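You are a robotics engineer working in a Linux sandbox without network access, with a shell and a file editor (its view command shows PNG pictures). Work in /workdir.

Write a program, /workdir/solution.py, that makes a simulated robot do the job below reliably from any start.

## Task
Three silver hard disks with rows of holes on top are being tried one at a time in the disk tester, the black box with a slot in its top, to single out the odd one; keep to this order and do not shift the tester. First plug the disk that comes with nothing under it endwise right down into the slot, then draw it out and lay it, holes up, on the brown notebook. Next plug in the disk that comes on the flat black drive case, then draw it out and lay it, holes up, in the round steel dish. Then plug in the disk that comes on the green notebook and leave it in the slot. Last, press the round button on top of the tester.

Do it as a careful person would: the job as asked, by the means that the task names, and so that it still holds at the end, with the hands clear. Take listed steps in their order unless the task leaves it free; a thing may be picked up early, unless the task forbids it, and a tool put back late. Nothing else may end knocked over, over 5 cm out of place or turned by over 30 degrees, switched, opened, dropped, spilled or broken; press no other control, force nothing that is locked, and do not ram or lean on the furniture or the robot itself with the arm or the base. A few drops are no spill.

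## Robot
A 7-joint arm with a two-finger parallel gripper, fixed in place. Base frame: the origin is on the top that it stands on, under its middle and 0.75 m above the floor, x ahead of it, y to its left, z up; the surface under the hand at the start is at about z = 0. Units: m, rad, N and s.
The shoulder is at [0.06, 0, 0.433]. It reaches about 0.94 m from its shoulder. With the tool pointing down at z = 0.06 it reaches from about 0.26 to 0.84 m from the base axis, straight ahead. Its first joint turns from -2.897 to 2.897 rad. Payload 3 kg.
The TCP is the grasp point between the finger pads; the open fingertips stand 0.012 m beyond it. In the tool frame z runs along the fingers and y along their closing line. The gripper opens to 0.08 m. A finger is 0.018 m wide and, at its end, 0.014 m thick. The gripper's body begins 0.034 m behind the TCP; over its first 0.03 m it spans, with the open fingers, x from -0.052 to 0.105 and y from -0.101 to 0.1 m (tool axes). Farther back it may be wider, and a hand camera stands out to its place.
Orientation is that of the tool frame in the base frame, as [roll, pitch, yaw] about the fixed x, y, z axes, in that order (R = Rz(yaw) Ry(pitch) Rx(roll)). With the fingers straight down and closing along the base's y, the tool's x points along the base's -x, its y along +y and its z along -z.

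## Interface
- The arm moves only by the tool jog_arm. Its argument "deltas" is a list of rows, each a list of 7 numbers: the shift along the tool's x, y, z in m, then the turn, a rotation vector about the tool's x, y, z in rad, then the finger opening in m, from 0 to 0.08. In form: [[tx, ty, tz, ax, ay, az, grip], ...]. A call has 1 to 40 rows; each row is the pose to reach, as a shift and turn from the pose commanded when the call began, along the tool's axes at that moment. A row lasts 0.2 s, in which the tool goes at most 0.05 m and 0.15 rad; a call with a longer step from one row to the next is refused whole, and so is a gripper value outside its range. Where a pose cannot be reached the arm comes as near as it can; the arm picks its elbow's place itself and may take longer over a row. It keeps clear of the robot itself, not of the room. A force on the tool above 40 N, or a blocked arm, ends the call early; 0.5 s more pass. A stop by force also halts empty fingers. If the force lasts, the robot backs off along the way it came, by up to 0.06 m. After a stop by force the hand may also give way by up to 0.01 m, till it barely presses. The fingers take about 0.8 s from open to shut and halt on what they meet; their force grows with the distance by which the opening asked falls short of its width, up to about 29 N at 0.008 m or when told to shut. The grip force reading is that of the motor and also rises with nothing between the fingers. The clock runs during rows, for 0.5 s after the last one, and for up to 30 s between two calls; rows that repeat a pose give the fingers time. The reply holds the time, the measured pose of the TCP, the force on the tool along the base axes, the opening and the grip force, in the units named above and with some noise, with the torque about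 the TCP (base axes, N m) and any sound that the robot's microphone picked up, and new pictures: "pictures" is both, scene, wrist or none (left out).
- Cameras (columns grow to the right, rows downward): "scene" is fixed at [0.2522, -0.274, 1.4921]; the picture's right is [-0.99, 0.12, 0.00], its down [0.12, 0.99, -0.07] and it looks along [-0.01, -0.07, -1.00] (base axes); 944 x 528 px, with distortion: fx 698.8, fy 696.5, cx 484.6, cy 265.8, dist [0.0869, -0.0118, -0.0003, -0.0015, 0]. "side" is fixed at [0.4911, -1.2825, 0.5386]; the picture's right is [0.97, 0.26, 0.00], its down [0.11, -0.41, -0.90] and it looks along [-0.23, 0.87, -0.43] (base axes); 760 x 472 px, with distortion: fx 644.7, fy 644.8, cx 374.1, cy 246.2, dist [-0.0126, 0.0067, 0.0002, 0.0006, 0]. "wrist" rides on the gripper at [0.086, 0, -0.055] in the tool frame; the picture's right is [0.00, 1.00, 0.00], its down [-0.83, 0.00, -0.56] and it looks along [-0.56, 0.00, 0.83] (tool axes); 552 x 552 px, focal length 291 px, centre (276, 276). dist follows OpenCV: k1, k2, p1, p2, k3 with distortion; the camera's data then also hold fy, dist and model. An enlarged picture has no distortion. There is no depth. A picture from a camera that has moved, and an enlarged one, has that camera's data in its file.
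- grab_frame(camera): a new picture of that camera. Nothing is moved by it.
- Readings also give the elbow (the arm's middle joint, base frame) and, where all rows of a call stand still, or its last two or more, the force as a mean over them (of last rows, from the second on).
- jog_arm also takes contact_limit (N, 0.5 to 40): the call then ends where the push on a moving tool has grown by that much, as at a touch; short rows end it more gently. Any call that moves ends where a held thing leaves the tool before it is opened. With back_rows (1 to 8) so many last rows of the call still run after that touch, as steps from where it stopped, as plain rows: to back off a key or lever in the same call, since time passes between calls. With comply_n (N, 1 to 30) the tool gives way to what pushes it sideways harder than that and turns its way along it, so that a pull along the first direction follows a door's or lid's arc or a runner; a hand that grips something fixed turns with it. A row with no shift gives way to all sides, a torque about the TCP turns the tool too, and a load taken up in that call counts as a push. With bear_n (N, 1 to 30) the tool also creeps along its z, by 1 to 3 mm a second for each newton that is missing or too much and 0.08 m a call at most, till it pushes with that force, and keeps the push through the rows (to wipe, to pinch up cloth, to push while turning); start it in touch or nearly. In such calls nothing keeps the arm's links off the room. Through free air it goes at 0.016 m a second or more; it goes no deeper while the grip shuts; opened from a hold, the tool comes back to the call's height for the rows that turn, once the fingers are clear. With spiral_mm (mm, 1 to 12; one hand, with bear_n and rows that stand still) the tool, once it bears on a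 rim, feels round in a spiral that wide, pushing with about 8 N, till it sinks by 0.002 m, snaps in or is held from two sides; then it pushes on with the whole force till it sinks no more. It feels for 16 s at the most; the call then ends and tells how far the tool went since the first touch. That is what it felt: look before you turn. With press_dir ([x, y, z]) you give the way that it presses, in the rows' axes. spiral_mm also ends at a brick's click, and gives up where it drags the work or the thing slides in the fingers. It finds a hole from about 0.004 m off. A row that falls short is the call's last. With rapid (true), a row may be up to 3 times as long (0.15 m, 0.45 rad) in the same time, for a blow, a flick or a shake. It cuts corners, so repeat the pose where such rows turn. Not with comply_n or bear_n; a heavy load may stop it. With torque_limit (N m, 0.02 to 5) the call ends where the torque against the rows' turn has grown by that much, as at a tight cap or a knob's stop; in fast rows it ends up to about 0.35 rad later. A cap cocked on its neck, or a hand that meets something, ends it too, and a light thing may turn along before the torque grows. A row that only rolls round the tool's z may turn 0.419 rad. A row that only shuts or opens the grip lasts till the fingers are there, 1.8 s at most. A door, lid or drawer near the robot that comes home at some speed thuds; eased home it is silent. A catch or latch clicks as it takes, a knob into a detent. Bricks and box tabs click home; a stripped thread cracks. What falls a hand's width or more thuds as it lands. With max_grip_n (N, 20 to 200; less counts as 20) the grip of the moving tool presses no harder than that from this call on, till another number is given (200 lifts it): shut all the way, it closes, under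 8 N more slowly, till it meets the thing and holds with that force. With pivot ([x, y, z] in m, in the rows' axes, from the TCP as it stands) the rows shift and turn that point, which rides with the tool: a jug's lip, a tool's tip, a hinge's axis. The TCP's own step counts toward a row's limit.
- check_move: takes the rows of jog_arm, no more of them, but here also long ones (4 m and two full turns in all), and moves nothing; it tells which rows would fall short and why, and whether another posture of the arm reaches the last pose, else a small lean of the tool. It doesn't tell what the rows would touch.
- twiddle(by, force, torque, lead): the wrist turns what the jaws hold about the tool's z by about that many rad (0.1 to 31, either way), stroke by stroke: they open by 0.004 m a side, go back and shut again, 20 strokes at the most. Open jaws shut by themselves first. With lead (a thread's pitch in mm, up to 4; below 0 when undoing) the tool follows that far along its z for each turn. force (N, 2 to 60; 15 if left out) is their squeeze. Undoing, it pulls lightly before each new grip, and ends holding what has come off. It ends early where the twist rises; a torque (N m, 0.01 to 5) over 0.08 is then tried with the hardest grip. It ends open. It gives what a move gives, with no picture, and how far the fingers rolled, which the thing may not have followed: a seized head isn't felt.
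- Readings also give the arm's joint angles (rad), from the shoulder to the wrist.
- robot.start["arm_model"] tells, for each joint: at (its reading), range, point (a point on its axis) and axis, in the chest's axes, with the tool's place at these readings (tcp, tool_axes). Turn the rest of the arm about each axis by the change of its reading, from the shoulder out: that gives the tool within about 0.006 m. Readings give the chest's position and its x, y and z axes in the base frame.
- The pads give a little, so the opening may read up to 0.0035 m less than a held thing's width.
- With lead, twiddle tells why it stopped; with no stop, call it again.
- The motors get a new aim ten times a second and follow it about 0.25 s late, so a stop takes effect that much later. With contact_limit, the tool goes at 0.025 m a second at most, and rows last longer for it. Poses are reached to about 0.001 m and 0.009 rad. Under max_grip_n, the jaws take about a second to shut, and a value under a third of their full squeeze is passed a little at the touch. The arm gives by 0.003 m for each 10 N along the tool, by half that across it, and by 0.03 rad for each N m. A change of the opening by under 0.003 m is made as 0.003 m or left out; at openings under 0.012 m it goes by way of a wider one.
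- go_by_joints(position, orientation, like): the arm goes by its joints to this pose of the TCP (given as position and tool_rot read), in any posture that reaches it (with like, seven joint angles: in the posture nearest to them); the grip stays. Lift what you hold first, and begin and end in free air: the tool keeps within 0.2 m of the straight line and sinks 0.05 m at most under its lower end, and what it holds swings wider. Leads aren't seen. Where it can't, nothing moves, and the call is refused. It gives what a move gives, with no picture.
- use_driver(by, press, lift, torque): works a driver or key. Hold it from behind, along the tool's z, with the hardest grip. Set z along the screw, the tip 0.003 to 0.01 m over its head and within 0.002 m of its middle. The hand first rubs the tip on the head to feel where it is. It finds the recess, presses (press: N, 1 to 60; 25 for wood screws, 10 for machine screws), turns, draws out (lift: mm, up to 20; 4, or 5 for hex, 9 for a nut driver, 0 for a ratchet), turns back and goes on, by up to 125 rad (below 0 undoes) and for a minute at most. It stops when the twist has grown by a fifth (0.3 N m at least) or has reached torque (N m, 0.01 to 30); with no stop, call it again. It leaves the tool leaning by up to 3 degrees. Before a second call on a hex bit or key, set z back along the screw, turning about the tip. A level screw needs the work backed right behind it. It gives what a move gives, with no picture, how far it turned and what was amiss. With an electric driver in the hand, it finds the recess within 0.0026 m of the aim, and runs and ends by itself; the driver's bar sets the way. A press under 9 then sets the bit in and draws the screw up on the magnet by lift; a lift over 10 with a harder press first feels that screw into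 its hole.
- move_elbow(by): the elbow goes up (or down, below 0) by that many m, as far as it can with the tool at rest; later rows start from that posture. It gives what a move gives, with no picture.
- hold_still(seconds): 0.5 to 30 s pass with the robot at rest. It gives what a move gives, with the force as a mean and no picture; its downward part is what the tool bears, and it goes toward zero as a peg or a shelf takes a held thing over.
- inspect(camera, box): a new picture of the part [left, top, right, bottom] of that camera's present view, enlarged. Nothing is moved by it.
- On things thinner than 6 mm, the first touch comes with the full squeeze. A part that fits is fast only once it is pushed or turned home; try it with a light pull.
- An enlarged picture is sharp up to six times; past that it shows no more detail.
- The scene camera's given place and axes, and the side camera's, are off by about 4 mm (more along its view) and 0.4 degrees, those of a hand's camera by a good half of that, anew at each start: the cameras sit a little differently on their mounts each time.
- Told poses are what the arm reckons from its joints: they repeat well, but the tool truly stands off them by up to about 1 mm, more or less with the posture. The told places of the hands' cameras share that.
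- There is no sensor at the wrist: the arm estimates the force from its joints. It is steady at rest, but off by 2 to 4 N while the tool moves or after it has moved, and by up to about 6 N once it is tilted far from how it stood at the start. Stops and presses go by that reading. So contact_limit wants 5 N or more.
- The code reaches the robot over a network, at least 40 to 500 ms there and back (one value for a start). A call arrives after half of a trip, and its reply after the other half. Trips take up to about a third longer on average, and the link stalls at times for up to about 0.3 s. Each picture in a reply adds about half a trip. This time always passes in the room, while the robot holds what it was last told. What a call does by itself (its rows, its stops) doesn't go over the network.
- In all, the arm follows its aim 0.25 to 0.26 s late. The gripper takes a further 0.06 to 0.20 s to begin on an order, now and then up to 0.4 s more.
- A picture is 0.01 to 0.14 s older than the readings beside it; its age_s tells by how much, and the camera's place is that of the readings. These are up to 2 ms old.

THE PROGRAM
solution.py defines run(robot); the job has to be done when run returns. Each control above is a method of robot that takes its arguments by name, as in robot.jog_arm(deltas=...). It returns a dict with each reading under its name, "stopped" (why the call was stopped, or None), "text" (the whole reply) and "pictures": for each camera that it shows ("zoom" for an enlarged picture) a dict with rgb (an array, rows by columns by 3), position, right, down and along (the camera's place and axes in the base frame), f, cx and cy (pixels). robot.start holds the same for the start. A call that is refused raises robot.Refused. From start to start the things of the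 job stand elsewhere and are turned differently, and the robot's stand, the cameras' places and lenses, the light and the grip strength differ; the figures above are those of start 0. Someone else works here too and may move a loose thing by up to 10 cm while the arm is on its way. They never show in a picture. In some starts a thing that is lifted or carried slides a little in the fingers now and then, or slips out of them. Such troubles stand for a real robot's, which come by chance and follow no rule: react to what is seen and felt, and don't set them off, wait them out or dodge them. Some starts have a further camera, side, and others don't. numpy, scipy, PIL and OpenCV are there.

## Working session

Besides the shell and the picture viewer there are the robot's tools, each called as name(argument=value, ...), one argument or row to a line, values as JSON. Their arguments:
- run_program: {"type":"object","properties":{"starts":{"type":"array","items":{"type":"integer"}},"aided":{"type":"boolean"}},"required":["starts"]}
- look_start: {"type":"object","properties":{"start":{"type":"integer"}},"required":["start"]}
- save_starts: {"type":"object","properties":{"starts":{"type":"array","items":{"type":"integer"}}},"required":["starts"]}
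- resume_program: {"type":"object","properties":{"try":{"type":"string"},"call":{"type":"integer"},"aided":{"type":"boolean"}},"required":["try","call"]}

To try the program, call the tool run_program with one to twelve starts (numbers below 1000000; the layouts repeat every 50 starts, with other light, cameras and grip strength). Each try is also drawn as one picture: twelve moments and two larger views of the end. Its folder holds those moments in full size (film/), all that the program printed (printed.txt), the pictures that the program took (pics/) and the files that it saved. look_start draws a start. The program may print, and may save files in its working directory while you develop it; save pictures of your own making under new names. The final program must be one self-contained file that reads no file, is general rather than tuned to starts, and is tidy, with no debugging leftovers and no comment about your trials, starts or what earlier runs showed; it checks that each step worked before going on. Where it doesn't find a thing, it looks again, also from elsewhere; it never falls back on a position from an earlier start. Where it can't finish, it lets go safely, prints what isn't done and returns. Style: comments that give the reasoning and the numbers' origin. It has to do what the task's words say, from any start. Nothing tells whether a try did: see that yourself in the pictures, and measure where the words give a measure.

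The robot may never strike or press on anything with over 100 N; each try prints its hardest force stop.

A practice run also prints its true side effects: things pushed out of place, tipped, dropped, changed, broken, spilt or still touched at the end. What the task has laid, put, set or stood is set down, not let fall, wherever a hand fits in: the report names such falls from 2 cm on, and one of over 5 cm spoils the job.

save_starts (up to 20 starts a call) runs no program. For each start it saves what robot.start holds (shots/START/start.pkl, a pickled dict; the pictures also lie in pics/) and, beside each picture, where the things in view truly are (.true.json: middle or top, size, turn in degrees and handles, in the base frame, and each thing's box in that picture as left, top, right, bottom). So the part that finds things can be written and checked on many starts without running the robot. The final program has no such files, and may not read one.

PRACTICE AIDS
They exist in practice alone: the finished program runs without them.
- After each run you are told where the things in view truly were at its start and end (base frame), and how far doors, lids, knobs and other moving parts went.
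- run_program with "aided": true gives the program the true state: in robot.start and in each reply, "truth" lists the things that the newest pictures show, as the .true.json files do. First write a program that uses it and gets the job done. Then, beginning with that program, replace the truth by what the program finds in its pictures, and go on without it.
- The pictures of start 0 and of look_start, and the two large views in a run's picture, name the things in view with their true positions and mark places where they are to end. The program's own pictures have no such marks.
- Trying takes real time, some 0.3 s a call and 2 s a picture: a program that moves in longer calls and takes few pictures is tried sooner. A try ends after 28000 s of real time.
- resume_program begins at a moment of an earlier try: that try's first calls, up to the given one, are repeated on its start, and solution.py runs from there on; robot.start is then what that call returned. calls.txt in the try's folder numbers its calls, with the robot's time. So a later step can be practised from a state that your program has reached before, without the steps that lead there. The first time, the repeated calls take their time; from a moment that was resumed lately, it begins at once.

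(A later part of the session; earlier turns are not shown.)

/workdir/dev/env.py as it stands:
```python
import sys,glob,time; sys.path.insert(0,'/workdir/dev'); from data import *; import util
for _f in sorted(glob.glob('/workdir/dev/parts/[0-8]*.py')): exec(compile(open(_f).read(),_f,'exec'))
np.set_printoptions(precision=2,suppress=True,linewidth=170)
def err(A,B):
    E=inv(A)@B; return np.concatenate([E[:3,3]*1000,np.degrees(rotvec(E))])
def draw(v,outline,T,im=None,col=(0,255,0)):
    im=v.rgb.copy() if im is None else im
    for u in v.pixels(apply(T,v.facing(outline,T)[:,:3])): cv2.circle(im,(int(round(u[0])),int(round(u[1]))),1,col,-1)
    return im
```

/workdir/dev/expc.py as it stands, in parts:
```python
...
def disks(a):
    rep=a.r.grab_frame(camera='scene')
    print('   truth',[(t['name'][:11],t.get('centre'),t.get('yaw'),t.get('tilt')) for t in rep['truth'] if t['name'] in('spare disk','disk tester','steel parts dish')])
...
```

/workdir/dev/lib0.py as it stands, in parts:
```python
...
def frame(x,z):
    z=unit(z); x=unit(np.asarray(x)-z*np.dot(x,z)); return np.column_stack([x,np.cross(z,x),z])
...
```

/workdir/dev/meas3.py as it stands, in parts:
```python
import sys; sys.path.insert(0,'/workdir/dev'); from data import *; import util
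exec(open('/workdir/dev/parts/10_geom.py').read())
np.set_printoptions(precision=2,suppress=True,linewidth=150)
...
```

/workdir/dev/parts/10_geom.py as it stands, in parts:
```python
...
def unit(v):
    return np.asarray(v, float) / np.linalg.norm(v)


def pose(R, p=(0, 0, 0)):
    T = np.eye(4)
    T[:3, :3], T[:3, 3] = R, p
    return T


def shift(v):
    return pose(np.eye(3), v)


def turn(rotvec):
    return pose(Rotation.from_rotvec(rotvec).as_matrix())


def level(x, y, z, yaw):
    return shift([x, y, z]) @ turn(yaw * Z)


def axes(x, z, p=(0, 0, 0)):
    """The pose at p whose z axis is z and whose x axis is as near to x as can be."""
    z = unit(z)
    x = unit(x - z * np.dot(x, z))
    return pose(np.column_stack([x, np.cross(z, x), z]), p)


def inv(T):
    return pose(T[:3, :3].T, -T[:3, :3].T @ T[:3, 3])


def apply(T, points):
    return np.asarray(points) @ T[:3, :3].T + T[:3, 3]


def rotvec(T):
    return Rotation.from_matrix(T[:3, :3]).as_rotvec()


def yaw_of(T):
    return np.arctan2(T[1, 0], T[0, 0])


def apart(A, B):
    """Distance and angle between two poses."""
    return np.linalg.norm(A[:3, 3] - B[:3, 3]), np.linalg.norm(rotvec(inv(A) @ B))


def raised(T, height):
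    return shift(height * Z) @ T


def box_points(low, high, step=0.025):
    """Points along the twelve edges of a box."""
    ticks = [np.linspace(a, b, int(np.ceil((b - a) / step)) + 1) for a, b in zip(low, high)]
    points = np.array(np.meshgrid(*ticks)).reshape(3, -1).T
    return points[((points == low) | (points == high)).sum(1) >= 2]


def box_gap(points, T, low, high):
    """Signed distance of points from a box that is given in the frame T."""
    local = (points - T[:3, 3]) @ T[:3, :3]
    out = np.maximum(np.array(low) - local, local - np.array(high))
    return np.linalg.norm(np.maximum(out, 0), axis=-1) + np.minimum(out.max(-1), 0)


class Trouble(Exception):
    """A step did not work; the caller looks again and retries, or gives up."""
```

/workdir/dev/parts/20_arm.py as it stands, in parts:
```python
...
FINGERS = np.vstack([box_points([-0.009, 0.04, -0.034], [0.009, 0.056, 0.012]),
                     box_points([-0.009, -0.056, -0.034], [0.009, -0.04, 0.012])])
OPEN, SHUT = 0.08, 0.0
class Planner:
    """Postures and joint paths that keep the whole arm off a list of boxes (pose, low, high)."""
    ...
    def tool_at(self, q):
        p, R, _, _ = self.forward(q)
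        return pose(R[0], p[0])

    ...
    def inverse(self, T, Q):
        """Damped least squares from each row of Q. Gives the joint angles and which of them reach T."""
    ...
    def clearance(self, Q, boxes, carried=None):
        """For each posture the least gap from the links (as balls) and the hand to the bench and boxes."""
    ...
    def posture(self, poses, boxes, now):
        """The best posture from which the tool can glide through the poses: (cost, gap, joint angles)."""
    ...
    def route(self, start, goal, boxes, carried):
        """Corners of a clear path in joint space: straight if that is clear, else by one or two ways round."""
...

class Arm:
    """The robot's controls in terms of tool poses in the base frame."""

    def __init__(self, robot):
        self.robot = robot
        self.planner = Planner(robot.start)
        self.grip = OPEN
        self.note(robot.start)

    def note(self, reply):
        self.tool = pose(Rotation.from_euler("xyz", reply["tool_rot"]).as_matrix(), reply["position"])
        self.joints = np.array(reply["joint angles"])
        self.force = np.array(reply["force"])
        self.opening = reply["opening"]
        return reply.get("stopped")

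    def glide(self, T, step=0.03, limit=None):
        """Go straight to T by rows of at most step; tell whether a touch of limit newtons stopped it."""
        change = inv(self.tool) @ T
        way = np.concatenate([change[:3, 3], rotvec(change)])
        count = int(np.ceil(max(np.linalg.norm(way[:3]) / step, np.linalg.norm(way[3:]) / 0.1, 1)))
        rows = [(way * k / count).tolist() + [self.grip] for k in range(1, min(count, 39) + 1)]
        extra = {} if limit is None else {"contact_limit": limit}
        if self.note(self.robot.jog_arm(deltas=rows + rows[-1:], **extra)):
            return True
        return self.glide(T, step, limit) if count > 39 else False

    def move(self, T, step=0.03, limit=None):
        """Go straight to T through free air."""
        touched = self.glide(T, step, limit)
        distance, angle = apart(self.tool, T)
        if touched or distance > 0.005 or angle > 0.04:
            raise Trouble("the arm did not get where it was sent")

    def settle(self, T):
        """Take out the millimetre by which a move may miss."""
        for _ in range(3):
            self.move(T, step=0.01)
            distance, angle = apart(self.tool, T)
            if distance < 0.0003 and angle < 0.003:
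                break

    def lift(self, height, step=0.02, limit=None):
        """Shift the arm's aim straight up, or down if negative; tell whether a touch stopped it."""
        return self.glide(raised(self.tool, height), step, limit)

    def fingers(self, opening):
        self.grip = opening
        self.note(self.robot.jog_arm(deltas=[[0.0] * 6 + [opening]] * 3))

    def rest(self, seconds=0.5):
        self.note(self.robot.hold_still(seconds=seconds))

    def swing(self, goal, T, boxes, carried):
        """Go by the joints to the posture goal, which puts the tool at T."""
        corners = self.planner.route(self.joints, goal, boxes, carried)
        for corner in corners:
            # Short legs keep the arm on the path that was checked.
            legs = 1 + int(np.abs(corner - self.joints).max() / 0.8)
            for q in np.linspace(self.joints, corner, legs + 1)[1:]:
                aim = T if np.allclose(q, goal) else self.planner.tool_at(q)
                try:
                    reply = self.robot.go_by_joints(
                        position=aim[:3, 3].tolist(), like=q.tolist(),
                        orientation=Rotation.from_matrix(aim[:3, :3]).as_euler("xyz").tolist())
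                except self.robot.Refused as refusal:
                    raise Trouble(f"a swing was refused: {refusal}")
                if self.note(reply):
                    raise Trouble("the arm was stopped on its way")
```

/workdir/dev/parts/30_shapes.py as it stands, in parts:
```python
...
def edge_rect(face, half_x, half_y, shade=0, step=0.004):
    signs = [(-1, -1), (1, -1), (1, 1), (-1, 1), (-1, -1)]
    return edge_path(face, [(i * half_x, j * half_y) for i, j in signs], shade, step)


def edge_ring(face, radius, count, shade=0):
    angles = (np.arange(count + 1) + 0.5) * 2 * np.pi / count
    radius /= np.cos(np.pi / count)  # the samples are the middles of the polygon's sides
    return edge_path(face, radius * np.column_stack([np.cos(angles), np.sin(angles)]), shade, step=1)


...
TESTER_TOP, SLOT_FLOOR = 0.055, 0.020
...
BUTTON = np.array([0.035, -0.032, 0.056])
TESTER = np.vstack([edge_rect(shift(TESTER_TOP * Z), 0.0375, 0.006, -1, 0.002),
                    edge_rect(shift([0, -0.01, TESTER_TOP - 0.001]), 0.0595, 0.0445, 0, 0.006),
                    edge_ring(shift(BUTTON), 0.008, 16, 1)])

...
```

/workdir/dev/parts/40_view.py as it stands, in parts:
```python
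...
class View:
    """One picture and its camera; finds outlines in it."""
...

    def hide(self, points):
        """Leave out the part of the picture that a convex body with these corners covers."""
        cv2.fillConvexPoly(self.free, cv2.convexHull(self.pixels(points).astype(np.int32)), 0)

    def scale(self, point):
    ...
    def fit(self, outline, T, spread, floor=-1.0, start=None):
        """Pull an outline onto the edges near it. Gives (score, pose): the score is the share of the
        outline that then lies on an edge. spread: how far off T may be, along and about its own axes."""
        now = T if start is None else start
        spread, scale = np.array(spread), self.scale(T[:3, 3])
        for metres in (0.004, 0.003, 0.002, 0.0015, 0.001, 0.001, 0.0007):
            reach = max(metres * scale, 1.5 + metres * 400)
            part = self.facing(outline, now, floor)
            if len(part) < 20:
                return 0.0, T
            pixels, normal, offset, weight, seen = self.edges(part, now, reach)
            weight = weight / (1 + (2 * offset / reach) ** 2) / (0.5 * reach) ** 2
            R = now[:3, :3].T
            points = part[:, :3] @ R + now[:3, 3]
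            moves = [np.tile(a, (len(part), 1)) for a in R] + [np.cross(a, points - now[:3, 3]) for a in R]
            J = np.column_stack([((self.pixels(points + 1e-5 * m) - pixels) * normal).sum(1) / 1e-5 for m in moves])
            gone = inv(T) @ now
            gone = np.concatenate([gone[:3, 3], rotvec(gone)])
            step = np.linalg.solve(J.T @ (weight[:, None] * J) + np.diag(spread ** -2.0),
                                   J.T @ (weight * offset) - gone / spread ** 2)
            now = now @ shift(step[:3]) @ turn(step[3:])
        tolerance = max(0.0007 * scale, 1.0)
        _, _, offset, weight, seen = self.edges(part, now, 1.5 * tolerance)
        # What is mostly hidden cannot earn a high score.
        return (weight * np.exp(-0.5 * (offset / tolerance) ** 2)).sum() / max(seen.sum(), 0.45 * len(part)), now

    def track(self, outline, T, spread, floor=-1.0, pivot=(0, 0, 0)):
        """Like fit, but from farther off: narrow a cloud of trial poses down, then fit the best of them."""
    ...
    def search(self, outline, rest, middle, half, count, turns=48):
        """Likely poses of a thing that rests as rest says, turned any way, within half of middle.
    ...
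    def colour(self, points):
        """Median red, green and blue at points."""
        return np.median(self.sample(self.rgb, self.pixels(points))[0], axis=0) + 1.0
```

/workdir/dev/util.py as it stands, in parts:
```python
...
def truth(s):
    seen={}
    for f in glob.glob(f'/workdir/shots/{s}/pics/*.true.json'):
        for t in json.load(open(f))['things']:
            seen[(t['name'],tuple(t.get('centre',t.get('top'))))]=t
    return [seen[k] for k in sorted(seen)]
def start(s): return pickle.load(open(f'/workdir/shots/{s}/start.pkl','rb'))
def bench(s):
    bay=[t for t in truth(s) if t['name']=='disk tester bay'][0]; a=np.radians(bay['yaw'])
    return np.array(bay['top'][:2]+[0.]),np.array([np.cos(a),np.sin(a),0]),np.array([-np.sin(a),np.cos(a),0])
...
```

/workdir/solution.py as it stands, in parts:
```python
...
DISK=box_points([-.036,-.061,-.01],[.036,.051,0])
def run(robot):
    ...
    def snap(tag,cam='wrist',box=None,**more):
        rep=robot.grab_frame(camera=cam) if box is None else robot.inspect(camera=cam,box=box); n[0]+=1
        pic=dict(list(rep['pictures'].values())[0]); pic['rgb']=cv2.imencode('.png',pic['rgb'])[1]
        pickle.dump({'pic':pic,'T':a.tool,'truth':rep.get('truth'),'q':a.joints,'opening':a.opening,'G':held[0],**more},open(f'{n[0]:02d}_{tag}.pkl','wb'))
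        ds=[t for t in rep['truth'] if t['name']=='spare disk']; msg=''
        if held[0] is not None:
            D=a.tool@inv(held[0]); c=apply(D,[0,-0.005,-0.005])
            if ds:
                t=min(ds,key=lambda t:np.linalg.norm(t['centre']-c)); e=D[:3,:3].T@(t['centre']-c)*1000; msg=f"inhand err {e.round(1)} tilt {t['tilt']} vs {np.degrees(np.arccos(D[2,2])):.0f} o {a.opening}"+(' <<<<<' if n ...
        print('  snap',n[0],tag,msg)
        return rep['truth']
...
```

View /tmp/m.png

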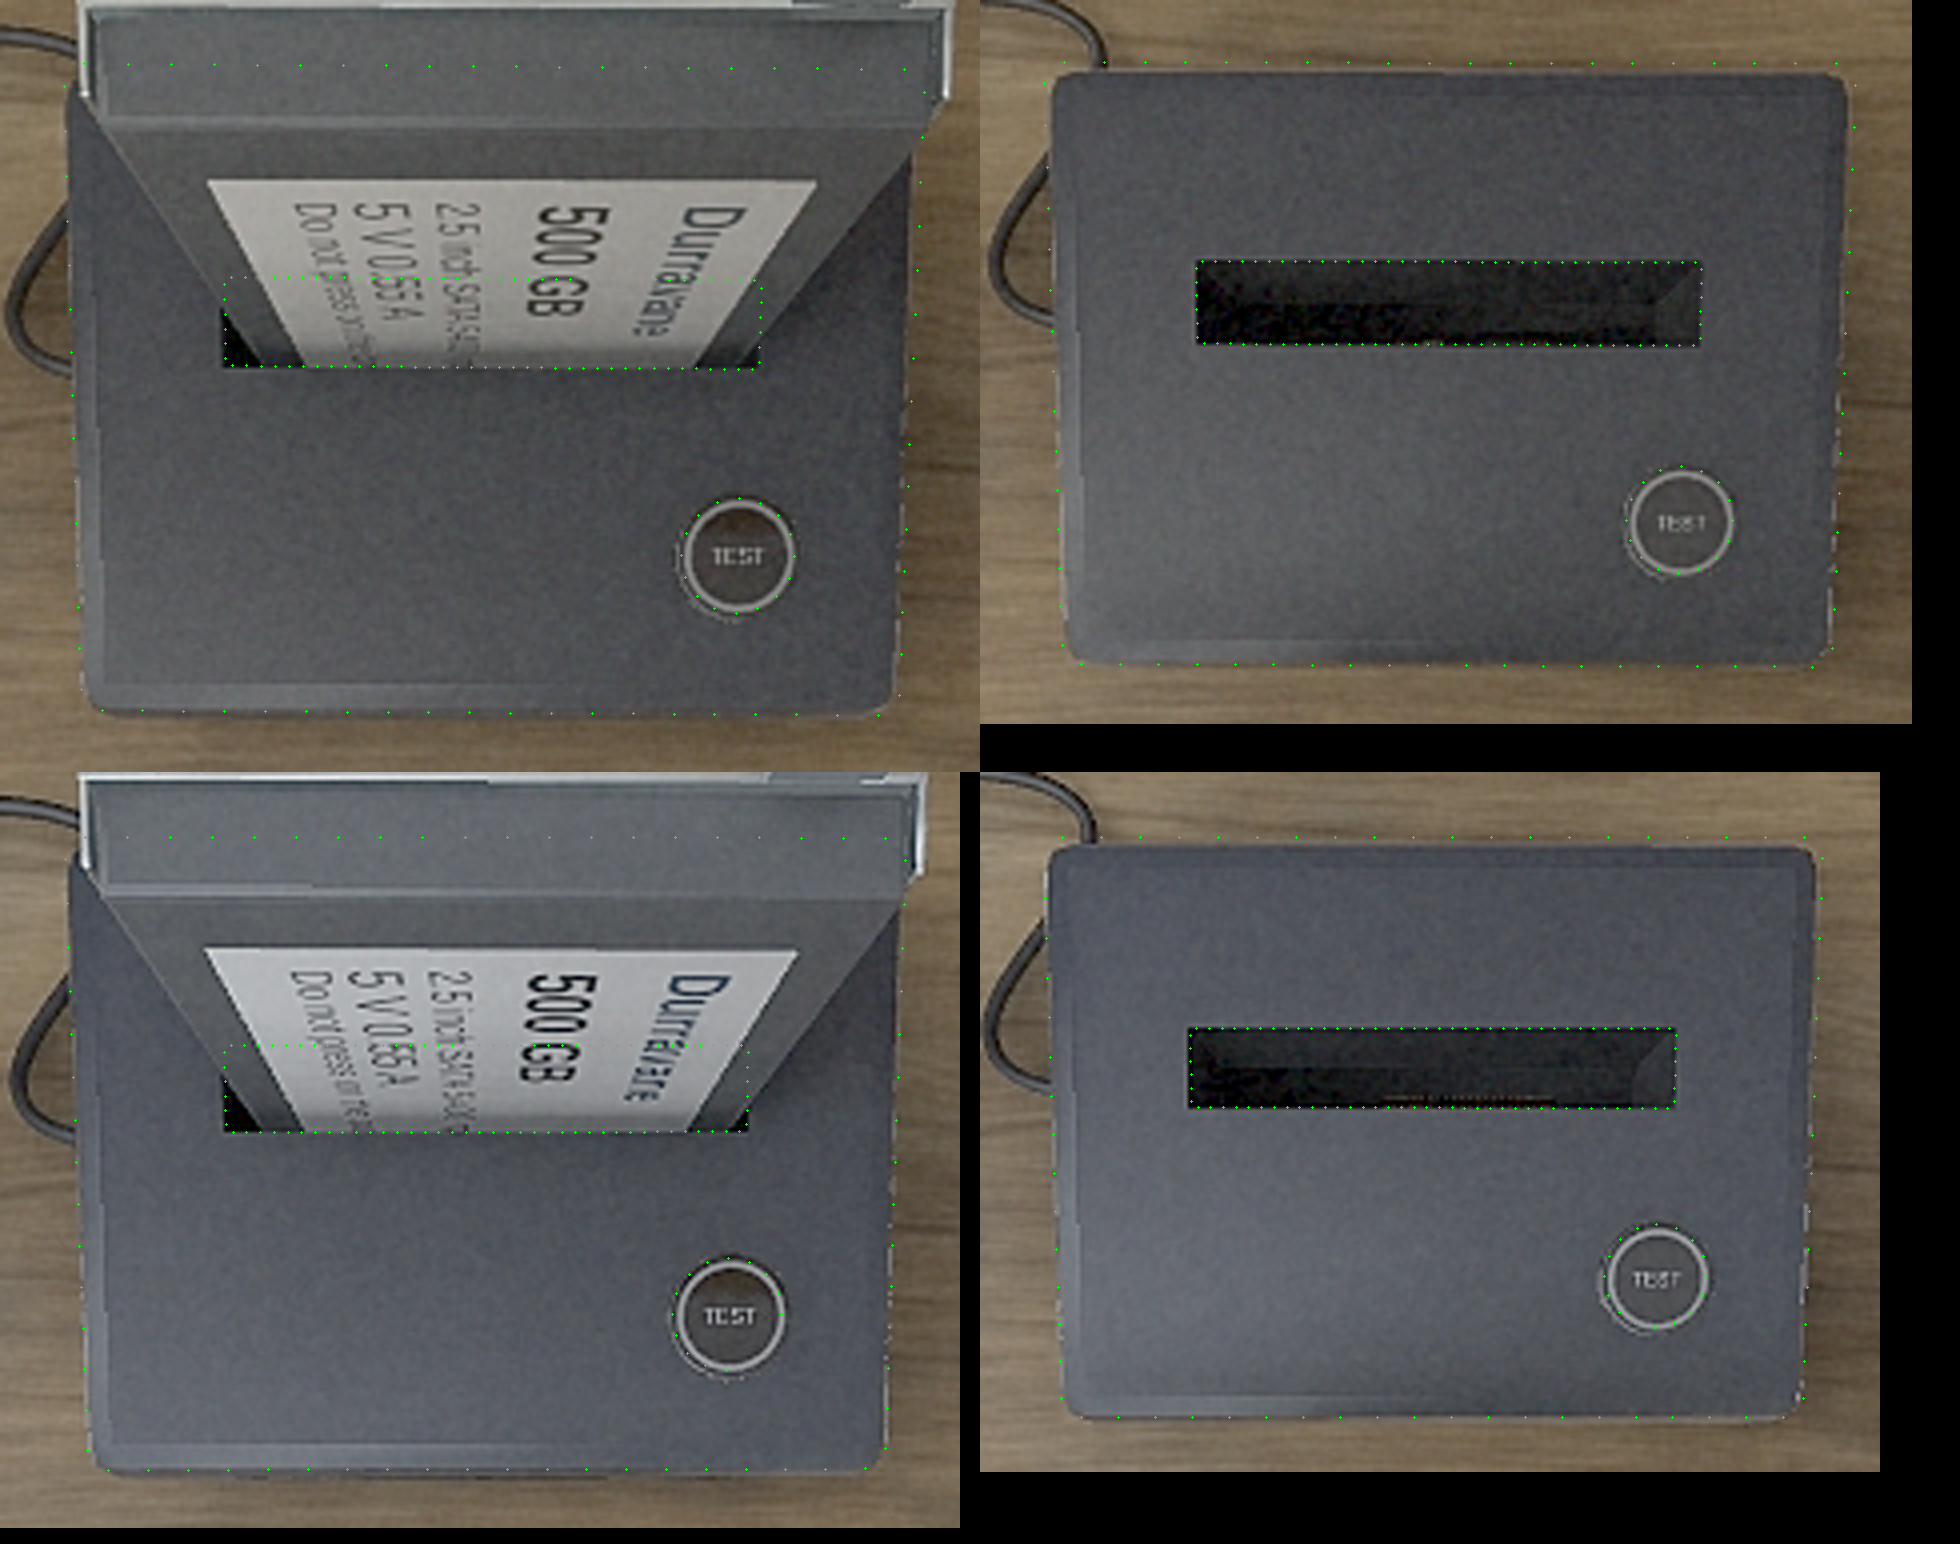

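```bash
cd /workdir; python3 - <<'EOF'
s=open('dev/parts/30_shapes.py').read()
s=s.replace("edge_rect(shift([0, -0.01, TESTER_TOP - 0.001]), 0.0595, 0.0445, 0, 0.006),","edge_rect(shift([0, -0.01, TESTER_TOP - 0.003]), 0.0595, 0.0445, 0, 0.006),  # under the bevel")
s=s.replace("edge_ring(shift(BUTTON), 0.008, 16, 1)","edge_ring(shift(BUTTON), 0.0078, 16, 1)")
open('dev/parts/30_shapes.py','w').write(s)
EOF
python3 dev/t_things.py | grep -v "prelay\|laid"
```

```text
0 | 0.91 [-1.46 -1.34  0.05 -0.14] bottom [ -0.31 -20.62  63.44] | 0.91 [-1.51 -1.37 -0.22 -0.2 ] bottom [  0.06 -20.2   64.31] free 0.93 [ 1.41  0.3  19.31]
0 | 0.91 [-1.51 -1.48 -0.17 -0.17] bottom [  0.84 -20.38  62.92] | 0.89 [-1.52 -1.61 -0.74 -0.17] bottom [  0.97 -19.56  64.51] free 0.90 [ 1.8   0.58 23.4 ]
0 | 0.90 [-1.32 -1.55 -0.01 -0.18] bottom [  0.57 -20.52  62.66] | 0.87 [-1.18 -1.64  0.02 -0.23] bottom [  0.6  -20.16  63.46] free 0.92 [ 1.64  0.39 18.64]
   out 0.83 (off 0.33) [-1.42 -2.57 -0.58 -0.32]   out 0.84 (off 0.32) [-1.54 -1.48 -1.35 -0.28]   end 0.79 (off 0.31) [-1.3  -1.09 -1.06 -0.52]   after 0.78 (off 0.29) [-0.85 -1.36 -0.01 -0.32]
1 | 0.92 [0.7  0.56 0.34 0.09] bottom [ -0.2  -20.67  63.03] | 0.88 [ 0.68  0.57 -0.27  0.  ] bottom [  0.27 -20.63  64.52] free 0.88 [ 2.03  0.84 19.13]
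1 | 0.90 [0.87 0.73 0.21 0.08] bottom [  0.21 -27.3   63.42] | 0.86 [ 0.71  0.76 -0.58 -0.34] bottom [  0.75 -26.82  64.63] free 0.40 [ 2.69  2.77 10.31]
1 | 0.94 [ 0.92  0.96  0.44 -0.02] bottom [ -1.01 -27.02  63.82] | 0.90 [0.94 1.07 0.18 0.04] bottom [ -1.57 -26.62  64.1 ] free 0.46 [ 8.81  2.96 20.51]
   out 0.86 (off 0.29) [ 0.56  0.5  -0.78 -0.22]   out 0.84 (off 0.29) [ 0.8   0.48 -0.85 -0.11]   end 0.83 (off 0.23) [ 0.69  1.12 -0.5  -0.49]   after 0.79 (off 0.25) [ 0.58  1.92 -0.93 -0.28]
2 | 0.91 [-0.62  0.15  0.84  0.17] bottom [ -1.14 -20.22  62.29] | 0.89 [-0.51  0.13  0.4   0.1 ] bottom [ -0.62 -19.54  63.88] free 0.94 [ 1.5   0.6  19.12]
2 | 0.91 [-0.56  0.29  0.79  0.14] bottom [ -1.15 -20.32  63.01] | 0.89 [-0.51  0.29  0.25  0.13] bottom [ -0.73 -19.66  64.66] free 0.94 [ 1.8   0.48 19.48]
2 | 0.90 [-0.43  0.38  0.87  0.17] bottom [ -1.09 -21.23  62.73] | 0.91 [-0.4   0.61  0.42  0.01] bottom [ -0.64 -20.96  64.09] free 0.94 [ 1.76  0.03 19.14]
   out 0.84 (off 0.33) [-0.6   0.24 -0.91  0.11]   out 0.84 (off 0.31) [-0.68 -0.07 -0.55 -0.11]   end 0.80 (off 0.33) [-0.52  0.35 -0.98 -0.1 ]   after 0.82 (off 0.30) [-0.38 -0.08  0.57  0.13]
5 | 0.92 [ 1.01 -0.93  0.28  0.18] bottom [ -1.22 -20.12  63.15] | 0.90 [ 0.66 -1.17 -0.7   0.12] bottom [ -0.74 -19.47  64.47] free 0.91 [ 1.93  0.96 20.57]
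5 | 0.91 [ 0.95 -0.45  0.4   0.04] bottom [ -0.13 -20.97  63.51] | 0.88 [ 0.64 -0.54 -0.83 -0.12] bottom [  0.21 -20.28  64.75] free 0.91 [ 2.05  1.06 20.27]
5 | 0.90 [ 0.94 -0.4   0.39  0.06] bottom [ -0.31 -21.7   63.86] | 0.90 [ 0.8  -0.7  -0.71 -0.03] bottom [  0.15 -21.21  65.52] free 0.90 [ 2.17  1.06 20.21]
   out 0.87 (off 0.30) [ 0.2  -0.82 -0.8   0.13]   out 0.84 (off 0.32) [ 0.6  -0.47 -1.16  0.03]   end 0.80 (off 0.28) [ 0.55 -0.13 -0.91 -0.24]   after 0.75 (off 0.30) [ 0.71 -1.03  0.07 -0.06]
```

```bash
cd /workdir; python3 - <<'EOF'
exec(open('dev/env.py').read())
out=[]
for s in range(30):
    st=util.start(s); o,ex,ey=util.bench(s); p=np.array(st['position']); c=np.array(st['pictures']['scene']['position'])
    out.append((np.degrees(np.arctan2(p@ey,p@ex)),np.hypot(*p[:2]),p[2],(c-o)@ex,(c-o)@ey,c[2],-o@ex,-o@ey))
out=np.array(out); print(out.min(0),out.max(0))
# colours
for s in range(0,30,3):
    st=util.start(s); v=View(st['pictures']['scene']); tr=util.truth(s); line=f'{s:2d}'
    for t in tr:
        if t['name']=='brown notebook':
            c=np.array(t['centre'])*[1,1,0]; sc,T=max((v.fit(NOTEBOOK,T,[0.005,0.005,0.003,0.01,0.01,0.1]) for T in v.search(NOTEBOOK,np.eye(4),c,0.03,1,72)),key=lambda x:x[0])
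            xs=np.linspace(-0.04,0.04,9)
            a=v.colour(apply(T,[[x,y,0.008] for x in xs for y in (-0.04,0,0.06)])); b=v.colour(apply(T,[[x,-0.066,0.008] for x in xs])); line+=f' nb {sc:.2f} {a} {b} {a[0]/a[2]:.2f} {b[0]/b[2]:.2f}'
    print(line)
print([ (t['name'],t.get('size')) for t in util.truth(1) if any(w in t['name'] for w in ('note','drive','book','dish','batt'))])
EOF
```

```text
[-12.68   0.42   0.24  -0.33  -0.47   0.96  -0.45  -0.53] [75.59  0.56  0.34  0.51  0.04  1.49 -0.4  -0.48]
 0 nb 0.37 [140. 128.  86.] [40. 41. 43.] 1.63 0.93
 3 nb 0.96 [193. 158. 102.] [ 80. 149. 197.] 1.89 0.41
 6 nb 0.31 [72. 74. 75.] [75. 78. 79.] 0.96 0.95
 9 nb 0.96 [179. 148.  95.] [ 74. 145. 192.] 1.88 0.39
12 nb 0.62 [172. 141. 102.] [ 84. 150. 190.] 1.69 0.44
15 nb 0.84 [173. 152. 104.] [ 79. 155. 208.] 1.66 0.38
18 nb 0.93 [192. 157.  94.] [ 86. 157. 192.] 2.04 0.45
21 nb 0.96 [187. 152.  95.] [ 82. 148. 190.] 1.97 0.43
24 nb 0.95 [181. 143.  85.] [ 82. 144. 178.] 2.13 0.46
27 nb 0.95 [167. 136.  85.] [ 70. 134. 177.] 1.96 0.40
[('brown notebook', [0.1, 0.15, 0.007]), ('brown notebook cover', None), ('external drive', [0.092, 0.132, 0.016]), ('green notebook', [0.15, 0.2, 0.006]), ('green notebook cover', None), ('laptop battery', [0.209, 0.056, 0.018]), ('steel parts dish', [0.15, 0.146, 0.042])]
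```

```bash
cd /workdir; python3 - <<'EOF'
s=open('dev/parts/10_geom.py').read()
s=s.replace('''def yaw_of(T):''','''def motion(six):
    """A shift and then a turn, from six numbers."""
    return shift(six[:3]) @ turn(six[3:])


def twist(T):
    return np.concatenate([T[:3, 3], rotvec(T)])


def yaw_of(T):''')
s=s.replace('''def raised(T, height):''','''def beside(A, B):
    """Distance between two poses as seen from above."""
    return np.linalg.norm(A[:2, 3] - B[:2, 3])


def lean(A, B):
    """Angle between two poses, leaving out any turn about the vertical."""
    return np.arccos(np.clip(A[2, :3] @ B[2, :3], -1, 1))


def raised(T, height):''')
s+='''class Dropped(Trouble):
    """The disk has left the fingers."""


'''
open('dev/parts/10_geom.py','w').write(s)

s=open('dev/parts/20_arm.py').read()
s=s[:s.index("class Arm:")]+'''class Arm:
    """The robot's controls in terms of tool poses in the base frame."""

    def __init__(self, robot):
        self.robot = robot
        self.planner = Planner(robot.start)
        self.grip, self.holding, self.clicked = OPEN, False, False
        self.note(robot.start)

    def note(self, reply):
        self.tool = pose(Rotation.from_euler("xyz", reply["tool_rot"]).as_matrix(), reply["position"])
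        self.joints = np.array(reply["joint angles"])
        self.push = reply["force"][2]
        self.opening = reply["opening"]

    def call(self, control, **arguments):
        """Use a control and take in its readings."""
        try:
            reply = getattr(self.robot, control)(**arguments)
        except self.robot.Refused as refusal:
            raise Trouble(f"{control} was refused: {refusal}")
        self.note(reply)
        self.clicked |= any(line.startswith("heard") and "click" in line for line in reply["text"].splitlines())
        if self.holding and (self.opening < 0.06 or "left the tool" in (reply["stopped"] or "")):
            self.holding = False
            raise Dropped("the disk slipped out of the fingers")
        return reply

    def glide(self, T, step=0.03, limit=None):
        """Go straight to T by rows of at most step; tell whether a touch of limit newtons stopped it."""
        way = twist(inv(self.tool) @ T)
        count = int(np.ceil(max(np.linalg.norm(way[:3]) / step, np.linalg.norm(way[3:]) / 0.1, 1)))
        rows = [(way * k / count).tolist() + [self.grip] for k in range(1, min(count, 39) + 1)]
        extra = {} if limit is None else {"contact_limit": limit}
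        if self.call("jog_arm", deltas=rows + rows[-1:], **extra)["stopped"]:
            return True
        return self.glide(T, step, limit) if count > 39 else False

    def move(self, T, step=0.03, within=0.002):
        """Go straight to T through free air, and take out the millimetre by which a move may miss."""
        for _ in range(3):
            distance, angle = apart(self.tool, T)
            if distance < within and angle < 10 * within:
                return
            if self.glide(T, step):
                raise Trouble("the arm was stopped on its way")
        if apart(self.tool, T)[0] > 0.003:
            raise Trouble("the arm did not get where it was sent")

    def lift(self, height, step=0.02, limit=None):
        """Shift the arm's aim straight up, or down if negative; tell whether a touch stopped it."""
        return self.glide(raised(self.tool, height), step, limit)

    def lower(self, height, limit, step=0.002, slack=0.0):
        """Feel the way down to a height; tell whether something bore the hand before it got there.
        The force reading wanders by some newtons on the move, so a stop higher than slack is tried again."""
        for _ in range(2):
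            start = self.tool[2, 3]
            if not self.lift(height - start, step, limit):
                return False
            if self.tool[2, 3] < height + slack:
                break
        return True

    def bear(self, force, free):
        """From a touch, push down until force is reached or something clicks, then ease off. free is
        the force reading in free air. The arm is a spring of about 7 N for each of these 3 mm steps."""
        self.clicked = False
        for _ in range(7):
            self.lift(-0.003)
            if self.push - free > force or self.clicked:
                break
        for _ in range(7):
            if self.push - free < 7:
                break
            self.lift(0.003)

    def fingers(self, opening):
        self.grip, self.holding = opening, False
        self.call("jog_arm", deltas=[[0.0] * 6 + [opening]] * 3)

    def swing(self, goal, T, boxes, carried):
        """Go by the joints to the posture goal, which puts the tool at T."""
        for corner in self.planner.route(self.joints, goal, boxes, carried):
            # Short legs keep the arm on the path that was checked.
            legs = 1 + int(np.abs(corner - self.joints).max() / 0.8)
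            for q in np.linspace(self.joints, corner, legs + 1)[1:]:
                aim = T if np.allclose(q, goal) else self.planner.tool_at(q)
                angles = Rotation.from_matrix(aim[:3, :3]).as_euler("xyz")
                if self.call("go_by_joints", position=aim[:3, 3].tolist(), orientation=angles.tolist(),
                             like=q.tolist())["stopped"]:
                    raise Trouble("the arm was stopped on its way")


'''
open('dev/parts/20_arm.py','w').write(s)

s=open('dev/parts/40_view.py').read()
s=s.replace('''            gone = inv(T) @ now
            gone = np.concatenate([gone[:3, 3], rotvec(gone)])
''','')
s=s.replace('''J.T @ (weight * offset) - gone / spread ** 2)
            now = now @ shift(step[:3]) @ turn(step[3:])''','''J.T @ (weight * offset) - twist(inv(T) @ now) / spread ** 2)
            now = now @ motion(step)''')
s=s.replace('''        """Median red, green and blue at points."""
        return np.median(self.sample(self.rgb, self.pixels(points))[0], axis=0) + 1.0
''','''        """Median red, green and blue at those of the points that are in view; grey if none is."""
        pixels = self.pixels(points)
        colours = self.sample(self.rgb, pixels)[0][self.sample(self.free, pixels)[0] > 0]
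        return np.median(colours, axis=0) + 5.0 if len(colours) else np.ones(3)
''')
s=s.replace('''    def hide(self, points):
        """Leave out the part of the picture that a convex body with these corners covers."""
        cv2.fillConvexPoly(self.free, cv2.convexHull(self.pixels(points).astype(np.int32)), 0)
''','''    def hide(self, T, *boxes):
        """Leave out the part of the picture that is covered by the hull of boxes (low, high) in the frame T."""
        corners = apply(T, np.vstack([box_points(*box, step=1) for box in boxes]))
        cv2.fillConvexPoly(self.free, cv2.convexHull(self.pixels(corners).astype(np.int32)), 0)
''')
open('dev/parts/40_view.py','w').write(s)
EOF
cat > dev/parts/50_eyes.py <<'EOF'
class Thing:
    """One of the things of the job: its looks, how it may rest, and where it was last seen."""
    rests, turns = [np.eye(4)], 72
    spread = 0.005, 0.005, 0.002, 0.004, 0.004, 0.04  # it stands level on the bench
    least = 0.6  # seen from near by, chance edges score up to about 0.4 and the real thing 0.75 or more

    def __init__(self, name):
        self.name, self.pose, self.lost = name, None, True

    def settled(self, T):
        """The pose T with the noise taken out that the way of resting rules out."""
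        return level(*T[:2, 3], T[2, 3].clip(-0.002, 0.002), yaw_of(T))

    def coloured_right(self, view, T):
        return True

    def boxes(self):
        return [(self.pose, *self.box)]


class Tester(Thing):
    outline, box = TESTER, TESTER_BOX


class Notebook(Thing):
    outline, box = NOTEBOOK, ([-0.05, -0.075, 0], [0.05, 0.075, NOTEBOOK_TOP])
    least = 0.7  # its two long sides alone make 0.5
    seat, leeway = NOTEBOOK_TOP, 0.025

    def coloured_right(self, view, T):
        """Red over blue is about 4.5 times as high on the cover as on the stripe, under any colour cast."""
        cover, stripe = (view.colour(apply(T, [[x, y, NOTEBOOK_TOP] for x in np.linspace(-0.04, 0.04, 9) for y in ys]))
                         for ys in ((-0.04, 0.0, 0.06), (-0.066,)))
        return cover[0] / cover[2] > 2.5 * stripe[0] / stripe[2]


class Dish(Thing):
    outline, turns = DISH, 1
    least = 0.55
    seat, leeway = DISK_SEAT, 0.015

    def boxes(self):
        """Three boxes, turned against each other, cover the circle."""
        high = np.array([DISH_RADIUS, DISH_RADIUS / 2, DISH_RIM])
        return [(self.pose @ turn(k * np.pi / 3 * Z), high * [-1, -1, 0], high) for k in range(3)]


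class Disk(Thing):
    outline, box, turns = DISK, DISK_BOX, 48
    rests = [raised(rest, height) for rest in (HOLES_UP, HOLES_DOWN, UPRIGHT) for height in (0.002, 0.018)]
    spread = 0.005, 0.005, 0.005, 0.08, 0.08, 0.08  # it may lean on something
    least = 0.5  # a standing disk, seen from above, shows little of its face
    home = None  # where it lay when it was first taken

    def settled(self, T):
        for rest in (HOLES_UP, HOLES_DOWN, UPRIGHT):
            if lean(T, rest) < 0.035:
                return pose(turn(np.cross(T[:3, :3] @ rest[2, :3], Z))[:3, :3] @ T[:3, :3], T[:3, 3])
        return T


class Eyes:
    """Takes pictures and finds things in them."""

    def __init__(self, arm):
        self.arm = arm
        self.mount = np.eye(4)  # how the hand camera truly sits, against its told place

    def view(self, camera="wrist"):
        picture = self.arm.call("grab_frame", camera=camera)["pictures"][camera]
        if camera != "wrist":
            return View(picture)
        view, inner = View(picture, self.mount), self.arm.opening / 2
        view.hide(self.arm.tool, ([-0.03, -0.1, -0.05], [0.02, 0.1, -0.034]))
        for side in (self.arm.tool, self.arm.tool @ turn(np.pi * Z)):  # each finger, from its pad to its root
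            view.hide(side, ([-0.01, inner, -0.013], [0.01, inner + 0.018, 0.013]),
                      ([-0.013, inner + 0.009, -0.04], [0.013, inner + 0.04, -0.03]))
        return view

    def close_up(self, camera, view, points):
        """An enlarged picture of the part of a fixed camera's view that holds the points."""
        pixels, size = view.pixels(points), np.array(view.free.shape[::-1])
        half = np.clip(0.7 * (np.ptp(pixels, axis=0) / size).max(), 1 / 12, 0.5) * size
        middle = np.clip((pixels.min(0) + pixels.max(0)) / 2, half, size - half)
        box = np.concatenate([middle - half, middle + half]).round().astype(int).tolist()
        return View(self.arm.call("inspect", camera=camera, box=box)["pictures"]["zoom"])

    def search(self, thing, view, camera, middle, half, taken=(), count=1):
        """Up to count places within half of middle where a picture shows the thing, as (score, pose, view),
        the best first. taken: poses that other things of the same looks are known to have."""
        guesses = [view.fit(thing.outline, T, thing.spread) for rest in thing.rests
                   for T in view.search(thing.outline, rest, middle * [1, 1, 0], half, count + len(taken) + 3, thing.turns)]
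        guesses = [T for score, T in sorted(guesses, key=lambda guess: -guess[0])
                   if score > 0.25 and thing.coloured_right(view, T) and all(beside(T, P) > 0.04 for P in taken)]
        found, near_views = [], []
        for T in guesses[:6 * count + 4]:
            # A fixed camera is too far off to tell a thing from chance edges without enlarging it.
            near = view if camera == "wrist" else next((v for P, v in near_views if beside(T, P) < 0.02), None)
            if near is None and len(near_views) < count + 3:
                near = self.close_up(camera, view, apply(T, thing.outline[:, :3]))
                near_views.append((T, near))
            if near is not None:
                found.append((*near.track(thing.outline, T, thing.spread), near))
            places = self.distinct(found, thing.least)
            if len(places) >= count and places[count - 1][0] > 0.8:
                break
        return self.distinct(found, thing.least)[:count]

    @staticmethod
    def distinct(found, least):
        places = []
        for place in sorted(found, key=lambda place: -place[0]):
            if place[0] >= least and all(beside(place[1], other[1]) > 0.04 for other in places):
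                places.append(place)
        return places

    def calibrate(self, sightings):
        """Find how the hand camera sits from (view, pose) of one disk that lies on the bare bench: the
        mount is right when all views agree on a level disk, and one at about the bench's height."""
        def misses(x):
            mount, disk = motion(x[:6]), level(*x[6:])
            rows = [twist(inv(disk) @ view.told @ mount @ inv(view.camera) @ T) / np.repeat([0.0006, 0.005], 3)
                    for view, T in sightings]
            return np.concatenate(rows + [x[:6] / np.repeat([0.003, 0.005], 3), [(x[8] - THICK) / 0.0007]])

        T = sightings[0][1]
        best = least_squares(misses, [0] * 6 + [*T[:3, 3], yaw_of(T)], loss="soft_l1", f_scale=2, x_scale=0.002)
        if np.abs(best.fun[:-7]).max() > 5:
            raise Trouble("the views of the disk do not agree")
        self.mount = motion(best.x[:6])


EOF
cat > dev/parts/60_job.py <<'EOF'
# ---------------------------------------------------------------- grips and the workplace
# A grip is the tool's pose in the disk's frame. The fingers always close on the disk's long sides.

def grip(degrees, along, height=None):
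    """The tool leans by degrees from straight onto the holes toward the connector. Without a height,
    the fingertips end 1 mm above whatever the disk lies on."""
    sin, cos = np.sin(np.radians(degrees)), np.cos(np.radians(degrees))
    height = 0.012 * cos + 0.009 * sin + 0.001 - THICK if height is None else height
    return axes(cos * Y + sin * Z, sin * Y - cos * Z, [0, along, height])


# At 37 degrees the hand clears the bench both with the disk lying and with it standing, and the
# camera faces the holes. In the slot that grip would put the hand behind the tester, under the shelf,
# so the disk is stood on its end and taken anew from its back, with the tool 28 degrees off the vertical.
FLAT_GRIP, END_GRIP = grip(37, -0.026), grip(118, -0.029, -0.008)
BACK_GRIP = shift(-THICK * Z) @ HOLES_DOWN @ FLAT_GRIP
# For a disk that has fallen beside something, or out of reach of the usual grips.
ODD_GRIPS = [face @ end @ grip(degrees, along) for face in (np.eye(4), shift(-THICK * Z) @ HOLES_DOWN)
             for end in (np.eye(4), turn(np.pi * Z)) for degrees in (37, 10) for along in (-0.026, 0.0, 0.03)]
# The slot is keyed: the holes face away from the button. The lip at the connector adds 0.4 mm on their side.
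SEATED = shift([0, -0.0004, SLOT_FLOOR]) @ UPRIGHT

# What the arm has to keep off, measured in pictures of the workplace: boxes in the base frame ...
STAND = [(np.eye(4), [-0.25, -0.135, 0], [0.16, 0.215, 0.1]), (np.eye(4), [-0.1, -0.085, 0], [0.135, 0.085, 0.5])]
LOW_THINGS = np.eye(4), [-2, -2, -1], [2, 2, 0.035]  # the layer in which small things lie about
# ... and boxes in the bench's frame, which is the tester's as it first stands.
FURNITURE = [([-1.5, 0.018, 0.29], [0.33, 0.5, 0.345]),  # shelf
             ([-1.5, 0.1, 0.3], [0.33, 0.5, 0.62]),  # things on it
             ([-0.6, 0.0, 0], [-0.255, 0.3, 0.29]),  # loudspeaker
             ([0.295, 0.065, 0], [0.33, 0.4, 0.3]),  # the shelf's side
             ([0.35, -0.16, 0], [0.9, 0.4, 0.4]),  # cabinet
             ([-0.23, -0.135, 0], [-0.17, 0.11, 0.05]),  # power strip
             ([-0.22, -0.035, 0], [-0.12, 0.01, 0.095]),  # mains adapter and cord
             ([0.045, -0.34, 0], [0.255, -0.28, 0.019])]  # battery
OVER_SLOT = 0.045  # this far above its seat a disk clears the tester by 10 mm, and the camera the shelf by 23 mm
TOUCH = 6  # N; the force reading cannot tell less
YAWS = np.radians(np.arange(0, 360, 30))


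# ---------------------------------------------------------------- the job

class Job:
    def __init__(self, robot):
        self.arm = Arm(robot)
        self.planner, self.eyes = self.arm.planner, Eyes(self.arm)
        self.fixed_cameras = [camera for camera in ("scene", "side") if camera in robot.start["pictures"]]
        self.tester, self.notebook, self.dish = Tester("the tester"), Notebook("the brown notebook"), Dish("the dish")
        self.disks = [Disk(f"the {which} disk") for which in ("first", "second", "third")]
        self.things = [self.tester, self.notebook, self.dish, *self.disks]
        self.bench = None
        self.held, self.in_hand = None, None  # the disk in the fingers, and its pose in the tool's frame
        self.spots = []  # free, level places where a disk can be set down for a new grip
        self.blocked = []  # grips that the fingers could not get down to
        # Drawn in to 0.33 m from the base axis, the hand is clear of the shelf in any direction.
        self.drawn_in = pose(self.arm.tool[:3, :3], [*0.33 * unit(self.arm.tool[:2, 3]), 0.36])

    # ------------------------------------------------------------ getting about

    def room(self):
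        return STAND + ([] if self.bench is None else [(self.bench, *box) for box in FURNITURE])

    def loose(self, *but):
        """Boxes round the things of the job, and round what the disks came on."""
        boxes = [box for thing in self.things if thing.pose is not None and thing is not self.held and thing not in but
                 for box in thing.boxes()]
        return boxes + [(disk.home, [-0.046, -0.071, -disk.home[2, 3]], [0.046, 0.061, -THICK])
                        for disk in self.disks if disk.home is not None]

    def load(self):
        """The fingers and what they hold, as points in the tool's frame."""
        return FINGERS if self.held is None else np.vstack([FINGERS, apply(self.in_hand, box_points(*DISK_BOX))])

    def plan(self, poses, *but, now=None):
        """Cost and posture for gliding through the poses; the cost is infinite where there is no room."""
        cost, gap, joints = self.planner.posture(poses, self.room() + self.loose(*but), self.arm.joints if now is None else now)
        return (cost, joints) if gap > 0.005 else (np.inf, None)

    def over_slot(self, T):
        return self.tester.pose is not None and beside(T, self.tester.pose) < 0.06 and T[2, 3] < 0.2

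    def in_front(self, T, distance=0.08):
        return shift(-distance * self.tester.pose[:3, 1]) @ T

    def rise(self):
        """Go straight up until fingers and load are clear of everything, or as far as the shelf allows."""
        heights, joints, rows = np.arange(0, 0.15, 0.005), self.arm.joints, []
        for height in heights:
            rows.append(joints := self.planner.inverse(raised(self.arm.tool, height), joints)[0][0])
        below = self.planner.clearance(np.array(rows), self.loose() + [LOW_THINGS], self.load())
        above = self.planner.clearance(np.array(rows), self.room()[2:4]) - 0.012
        height = heights[np.minimum(np.minimum(below, above), 0.03).argmax()]
        if self.held and self.over_slot(self.arm.tool):
            # A disk comes out of its connector at about 5 N; much more would move the tester.
            if height and self.arm.lift(height, 0.005, 15):
                raise Trouble("the disk sticks in the slot")
        elif height:
            self.arm.move(raised(self.arm.tool, height), 0.02)

    def withdraw(self):
        self.rise()
        if self.over_slot(self.arm.tool):
            self.arm.move(self.in_front(self.arm.tool))

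    def travel(self, poses, *but):
        """Take the tool to the first of the poses, in a posture from which it can glide through the rest.
        There is little room over the tester, so the hand goes in and out from the front, in a straight line."""
        self.withdraw()
        way = [self.in_front(poses[0])] * self.over_slot(poses[0]) + poses
        for _ in range(3):
            _, joints = self.plan(way, *but)
            if joints is not None:
                self.arm.swing(joints, way[0], self.room() + self.loose() + [LOW_THINGS], self.load())
                return self.arm.move(poses[0])
        raise Trouble("there is no room for the arm")

    def park(self, bearing):
        self.travel([turn((bearing - np.arctan2(self.drawn_in[1, 3], self.drawn_in[0, 3])) * Z) @ self.drawn_in])

    # ------------------------------------------------------------ looking

    def vantages(self, near=None):
        """Name cameras to look through, one after the other, and move the arm so that each shows more."""
        yield "scene"
        if self.bench is None:
            bearings = np.arctan2(self.drawn_in[1, 3], self.drawn_in[0, 3]) + np.array([0, 0.9, -0.9])
        else:
            bearings = yaw_of(self.bench) + np.radians([90, -25])  # to either side of the work
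        for bearing in bearings:
            self.park(bearing)
            yield from self.fixed_cameras + ["wrist"]
        if self.bench is not None:
            # From 0.26 m up the hand camera shows half a metre; these views cover the bench within reach.
            places = apply(self.bench, [[0.05, -0.45, 0], [0.13, -0.16, 0], [-0.14, -0.25, 0], [-0.1, -0.15, 0]])
            for place in ([] if near is None else [near]) + list(places):
                options = [level(*place[:2], 0.16, yaw) @ FLAT_GRIP for yaw in YAWS]
                costs = [self.plan([T])[0] for T in options]
                if np.isfinite(min(costs)):
                    self.travel([options[np.argmin(costs)]])
                    yield "wrist"

    def look_round(self, thing, count=1):
        """Search the bench for count things that look like this one, all in one picture."""
        near = None if thing.pose is None else thing.pose[:3, 3]
        for camera in self.vantages(near):
            view = self.eyes.view(camera)
            if camera == "wrist":
                middle, half = view.camera[:3, 3], 0.3
            elif near is not None:
                middle, half = near, 0.35
            else:
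                middle, half = (self.drawn_in[:3, 3], 0.7) if self.bench is None else (apply(self.bench, -0.25 * Y), 0.45)
            found = self.eyes.search(thing, view, camera, middle, half, self.twins(thing), count)
            if len(found) == count:
                return found
        raise Trouble(f"{thing.name} is nowhere to be seen")

    def twins(self, thing):
        return [other.pose for other in self.things
                if type(other) is type(thing) and other is not thing and other.pose is not None]

    def find(self, thing):
        _, T, _ = self.look_round(thing)[0]
        thing.pose, thing.lost = thing.settled(T), False

    def floor(self, T):
        """The height under which a disk at T is hidden."""
        return TESTER_TOP + 0.001 if self.over_slot(T) else -1.0

    def look(self):
        """A picture from the hand. A held disk may have slid, mostly about the line between the
        fingers, so its place in the hand is measured anew each time."""
        view = self.eyes.view()
        if self.held:
            expected = self.arm.tool @ self.in_hand
            for wider in (1, 2.5):
                spread = np.array([0.001, 0.003, 0.003, 0.1, 0.01, 0.01]) * wider
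                score, T = view.track(DISK, expected, spread, self.floor(expected), inv(self.in_hand)[:3, 3])
                if score > 0.65:
                    break
            else:
                raise Trouble(f"{self.held.name} is not seen in the fingers")
            self.held.pose, self.in_hand = T, inv(self.arm.tool) @ T
            view.hide(T, DISK_BOX)
        return view

    def sight(self, thing, view):
        """Measure a thing in a picture from the hand, also if someone has moved it by the 10 cm that
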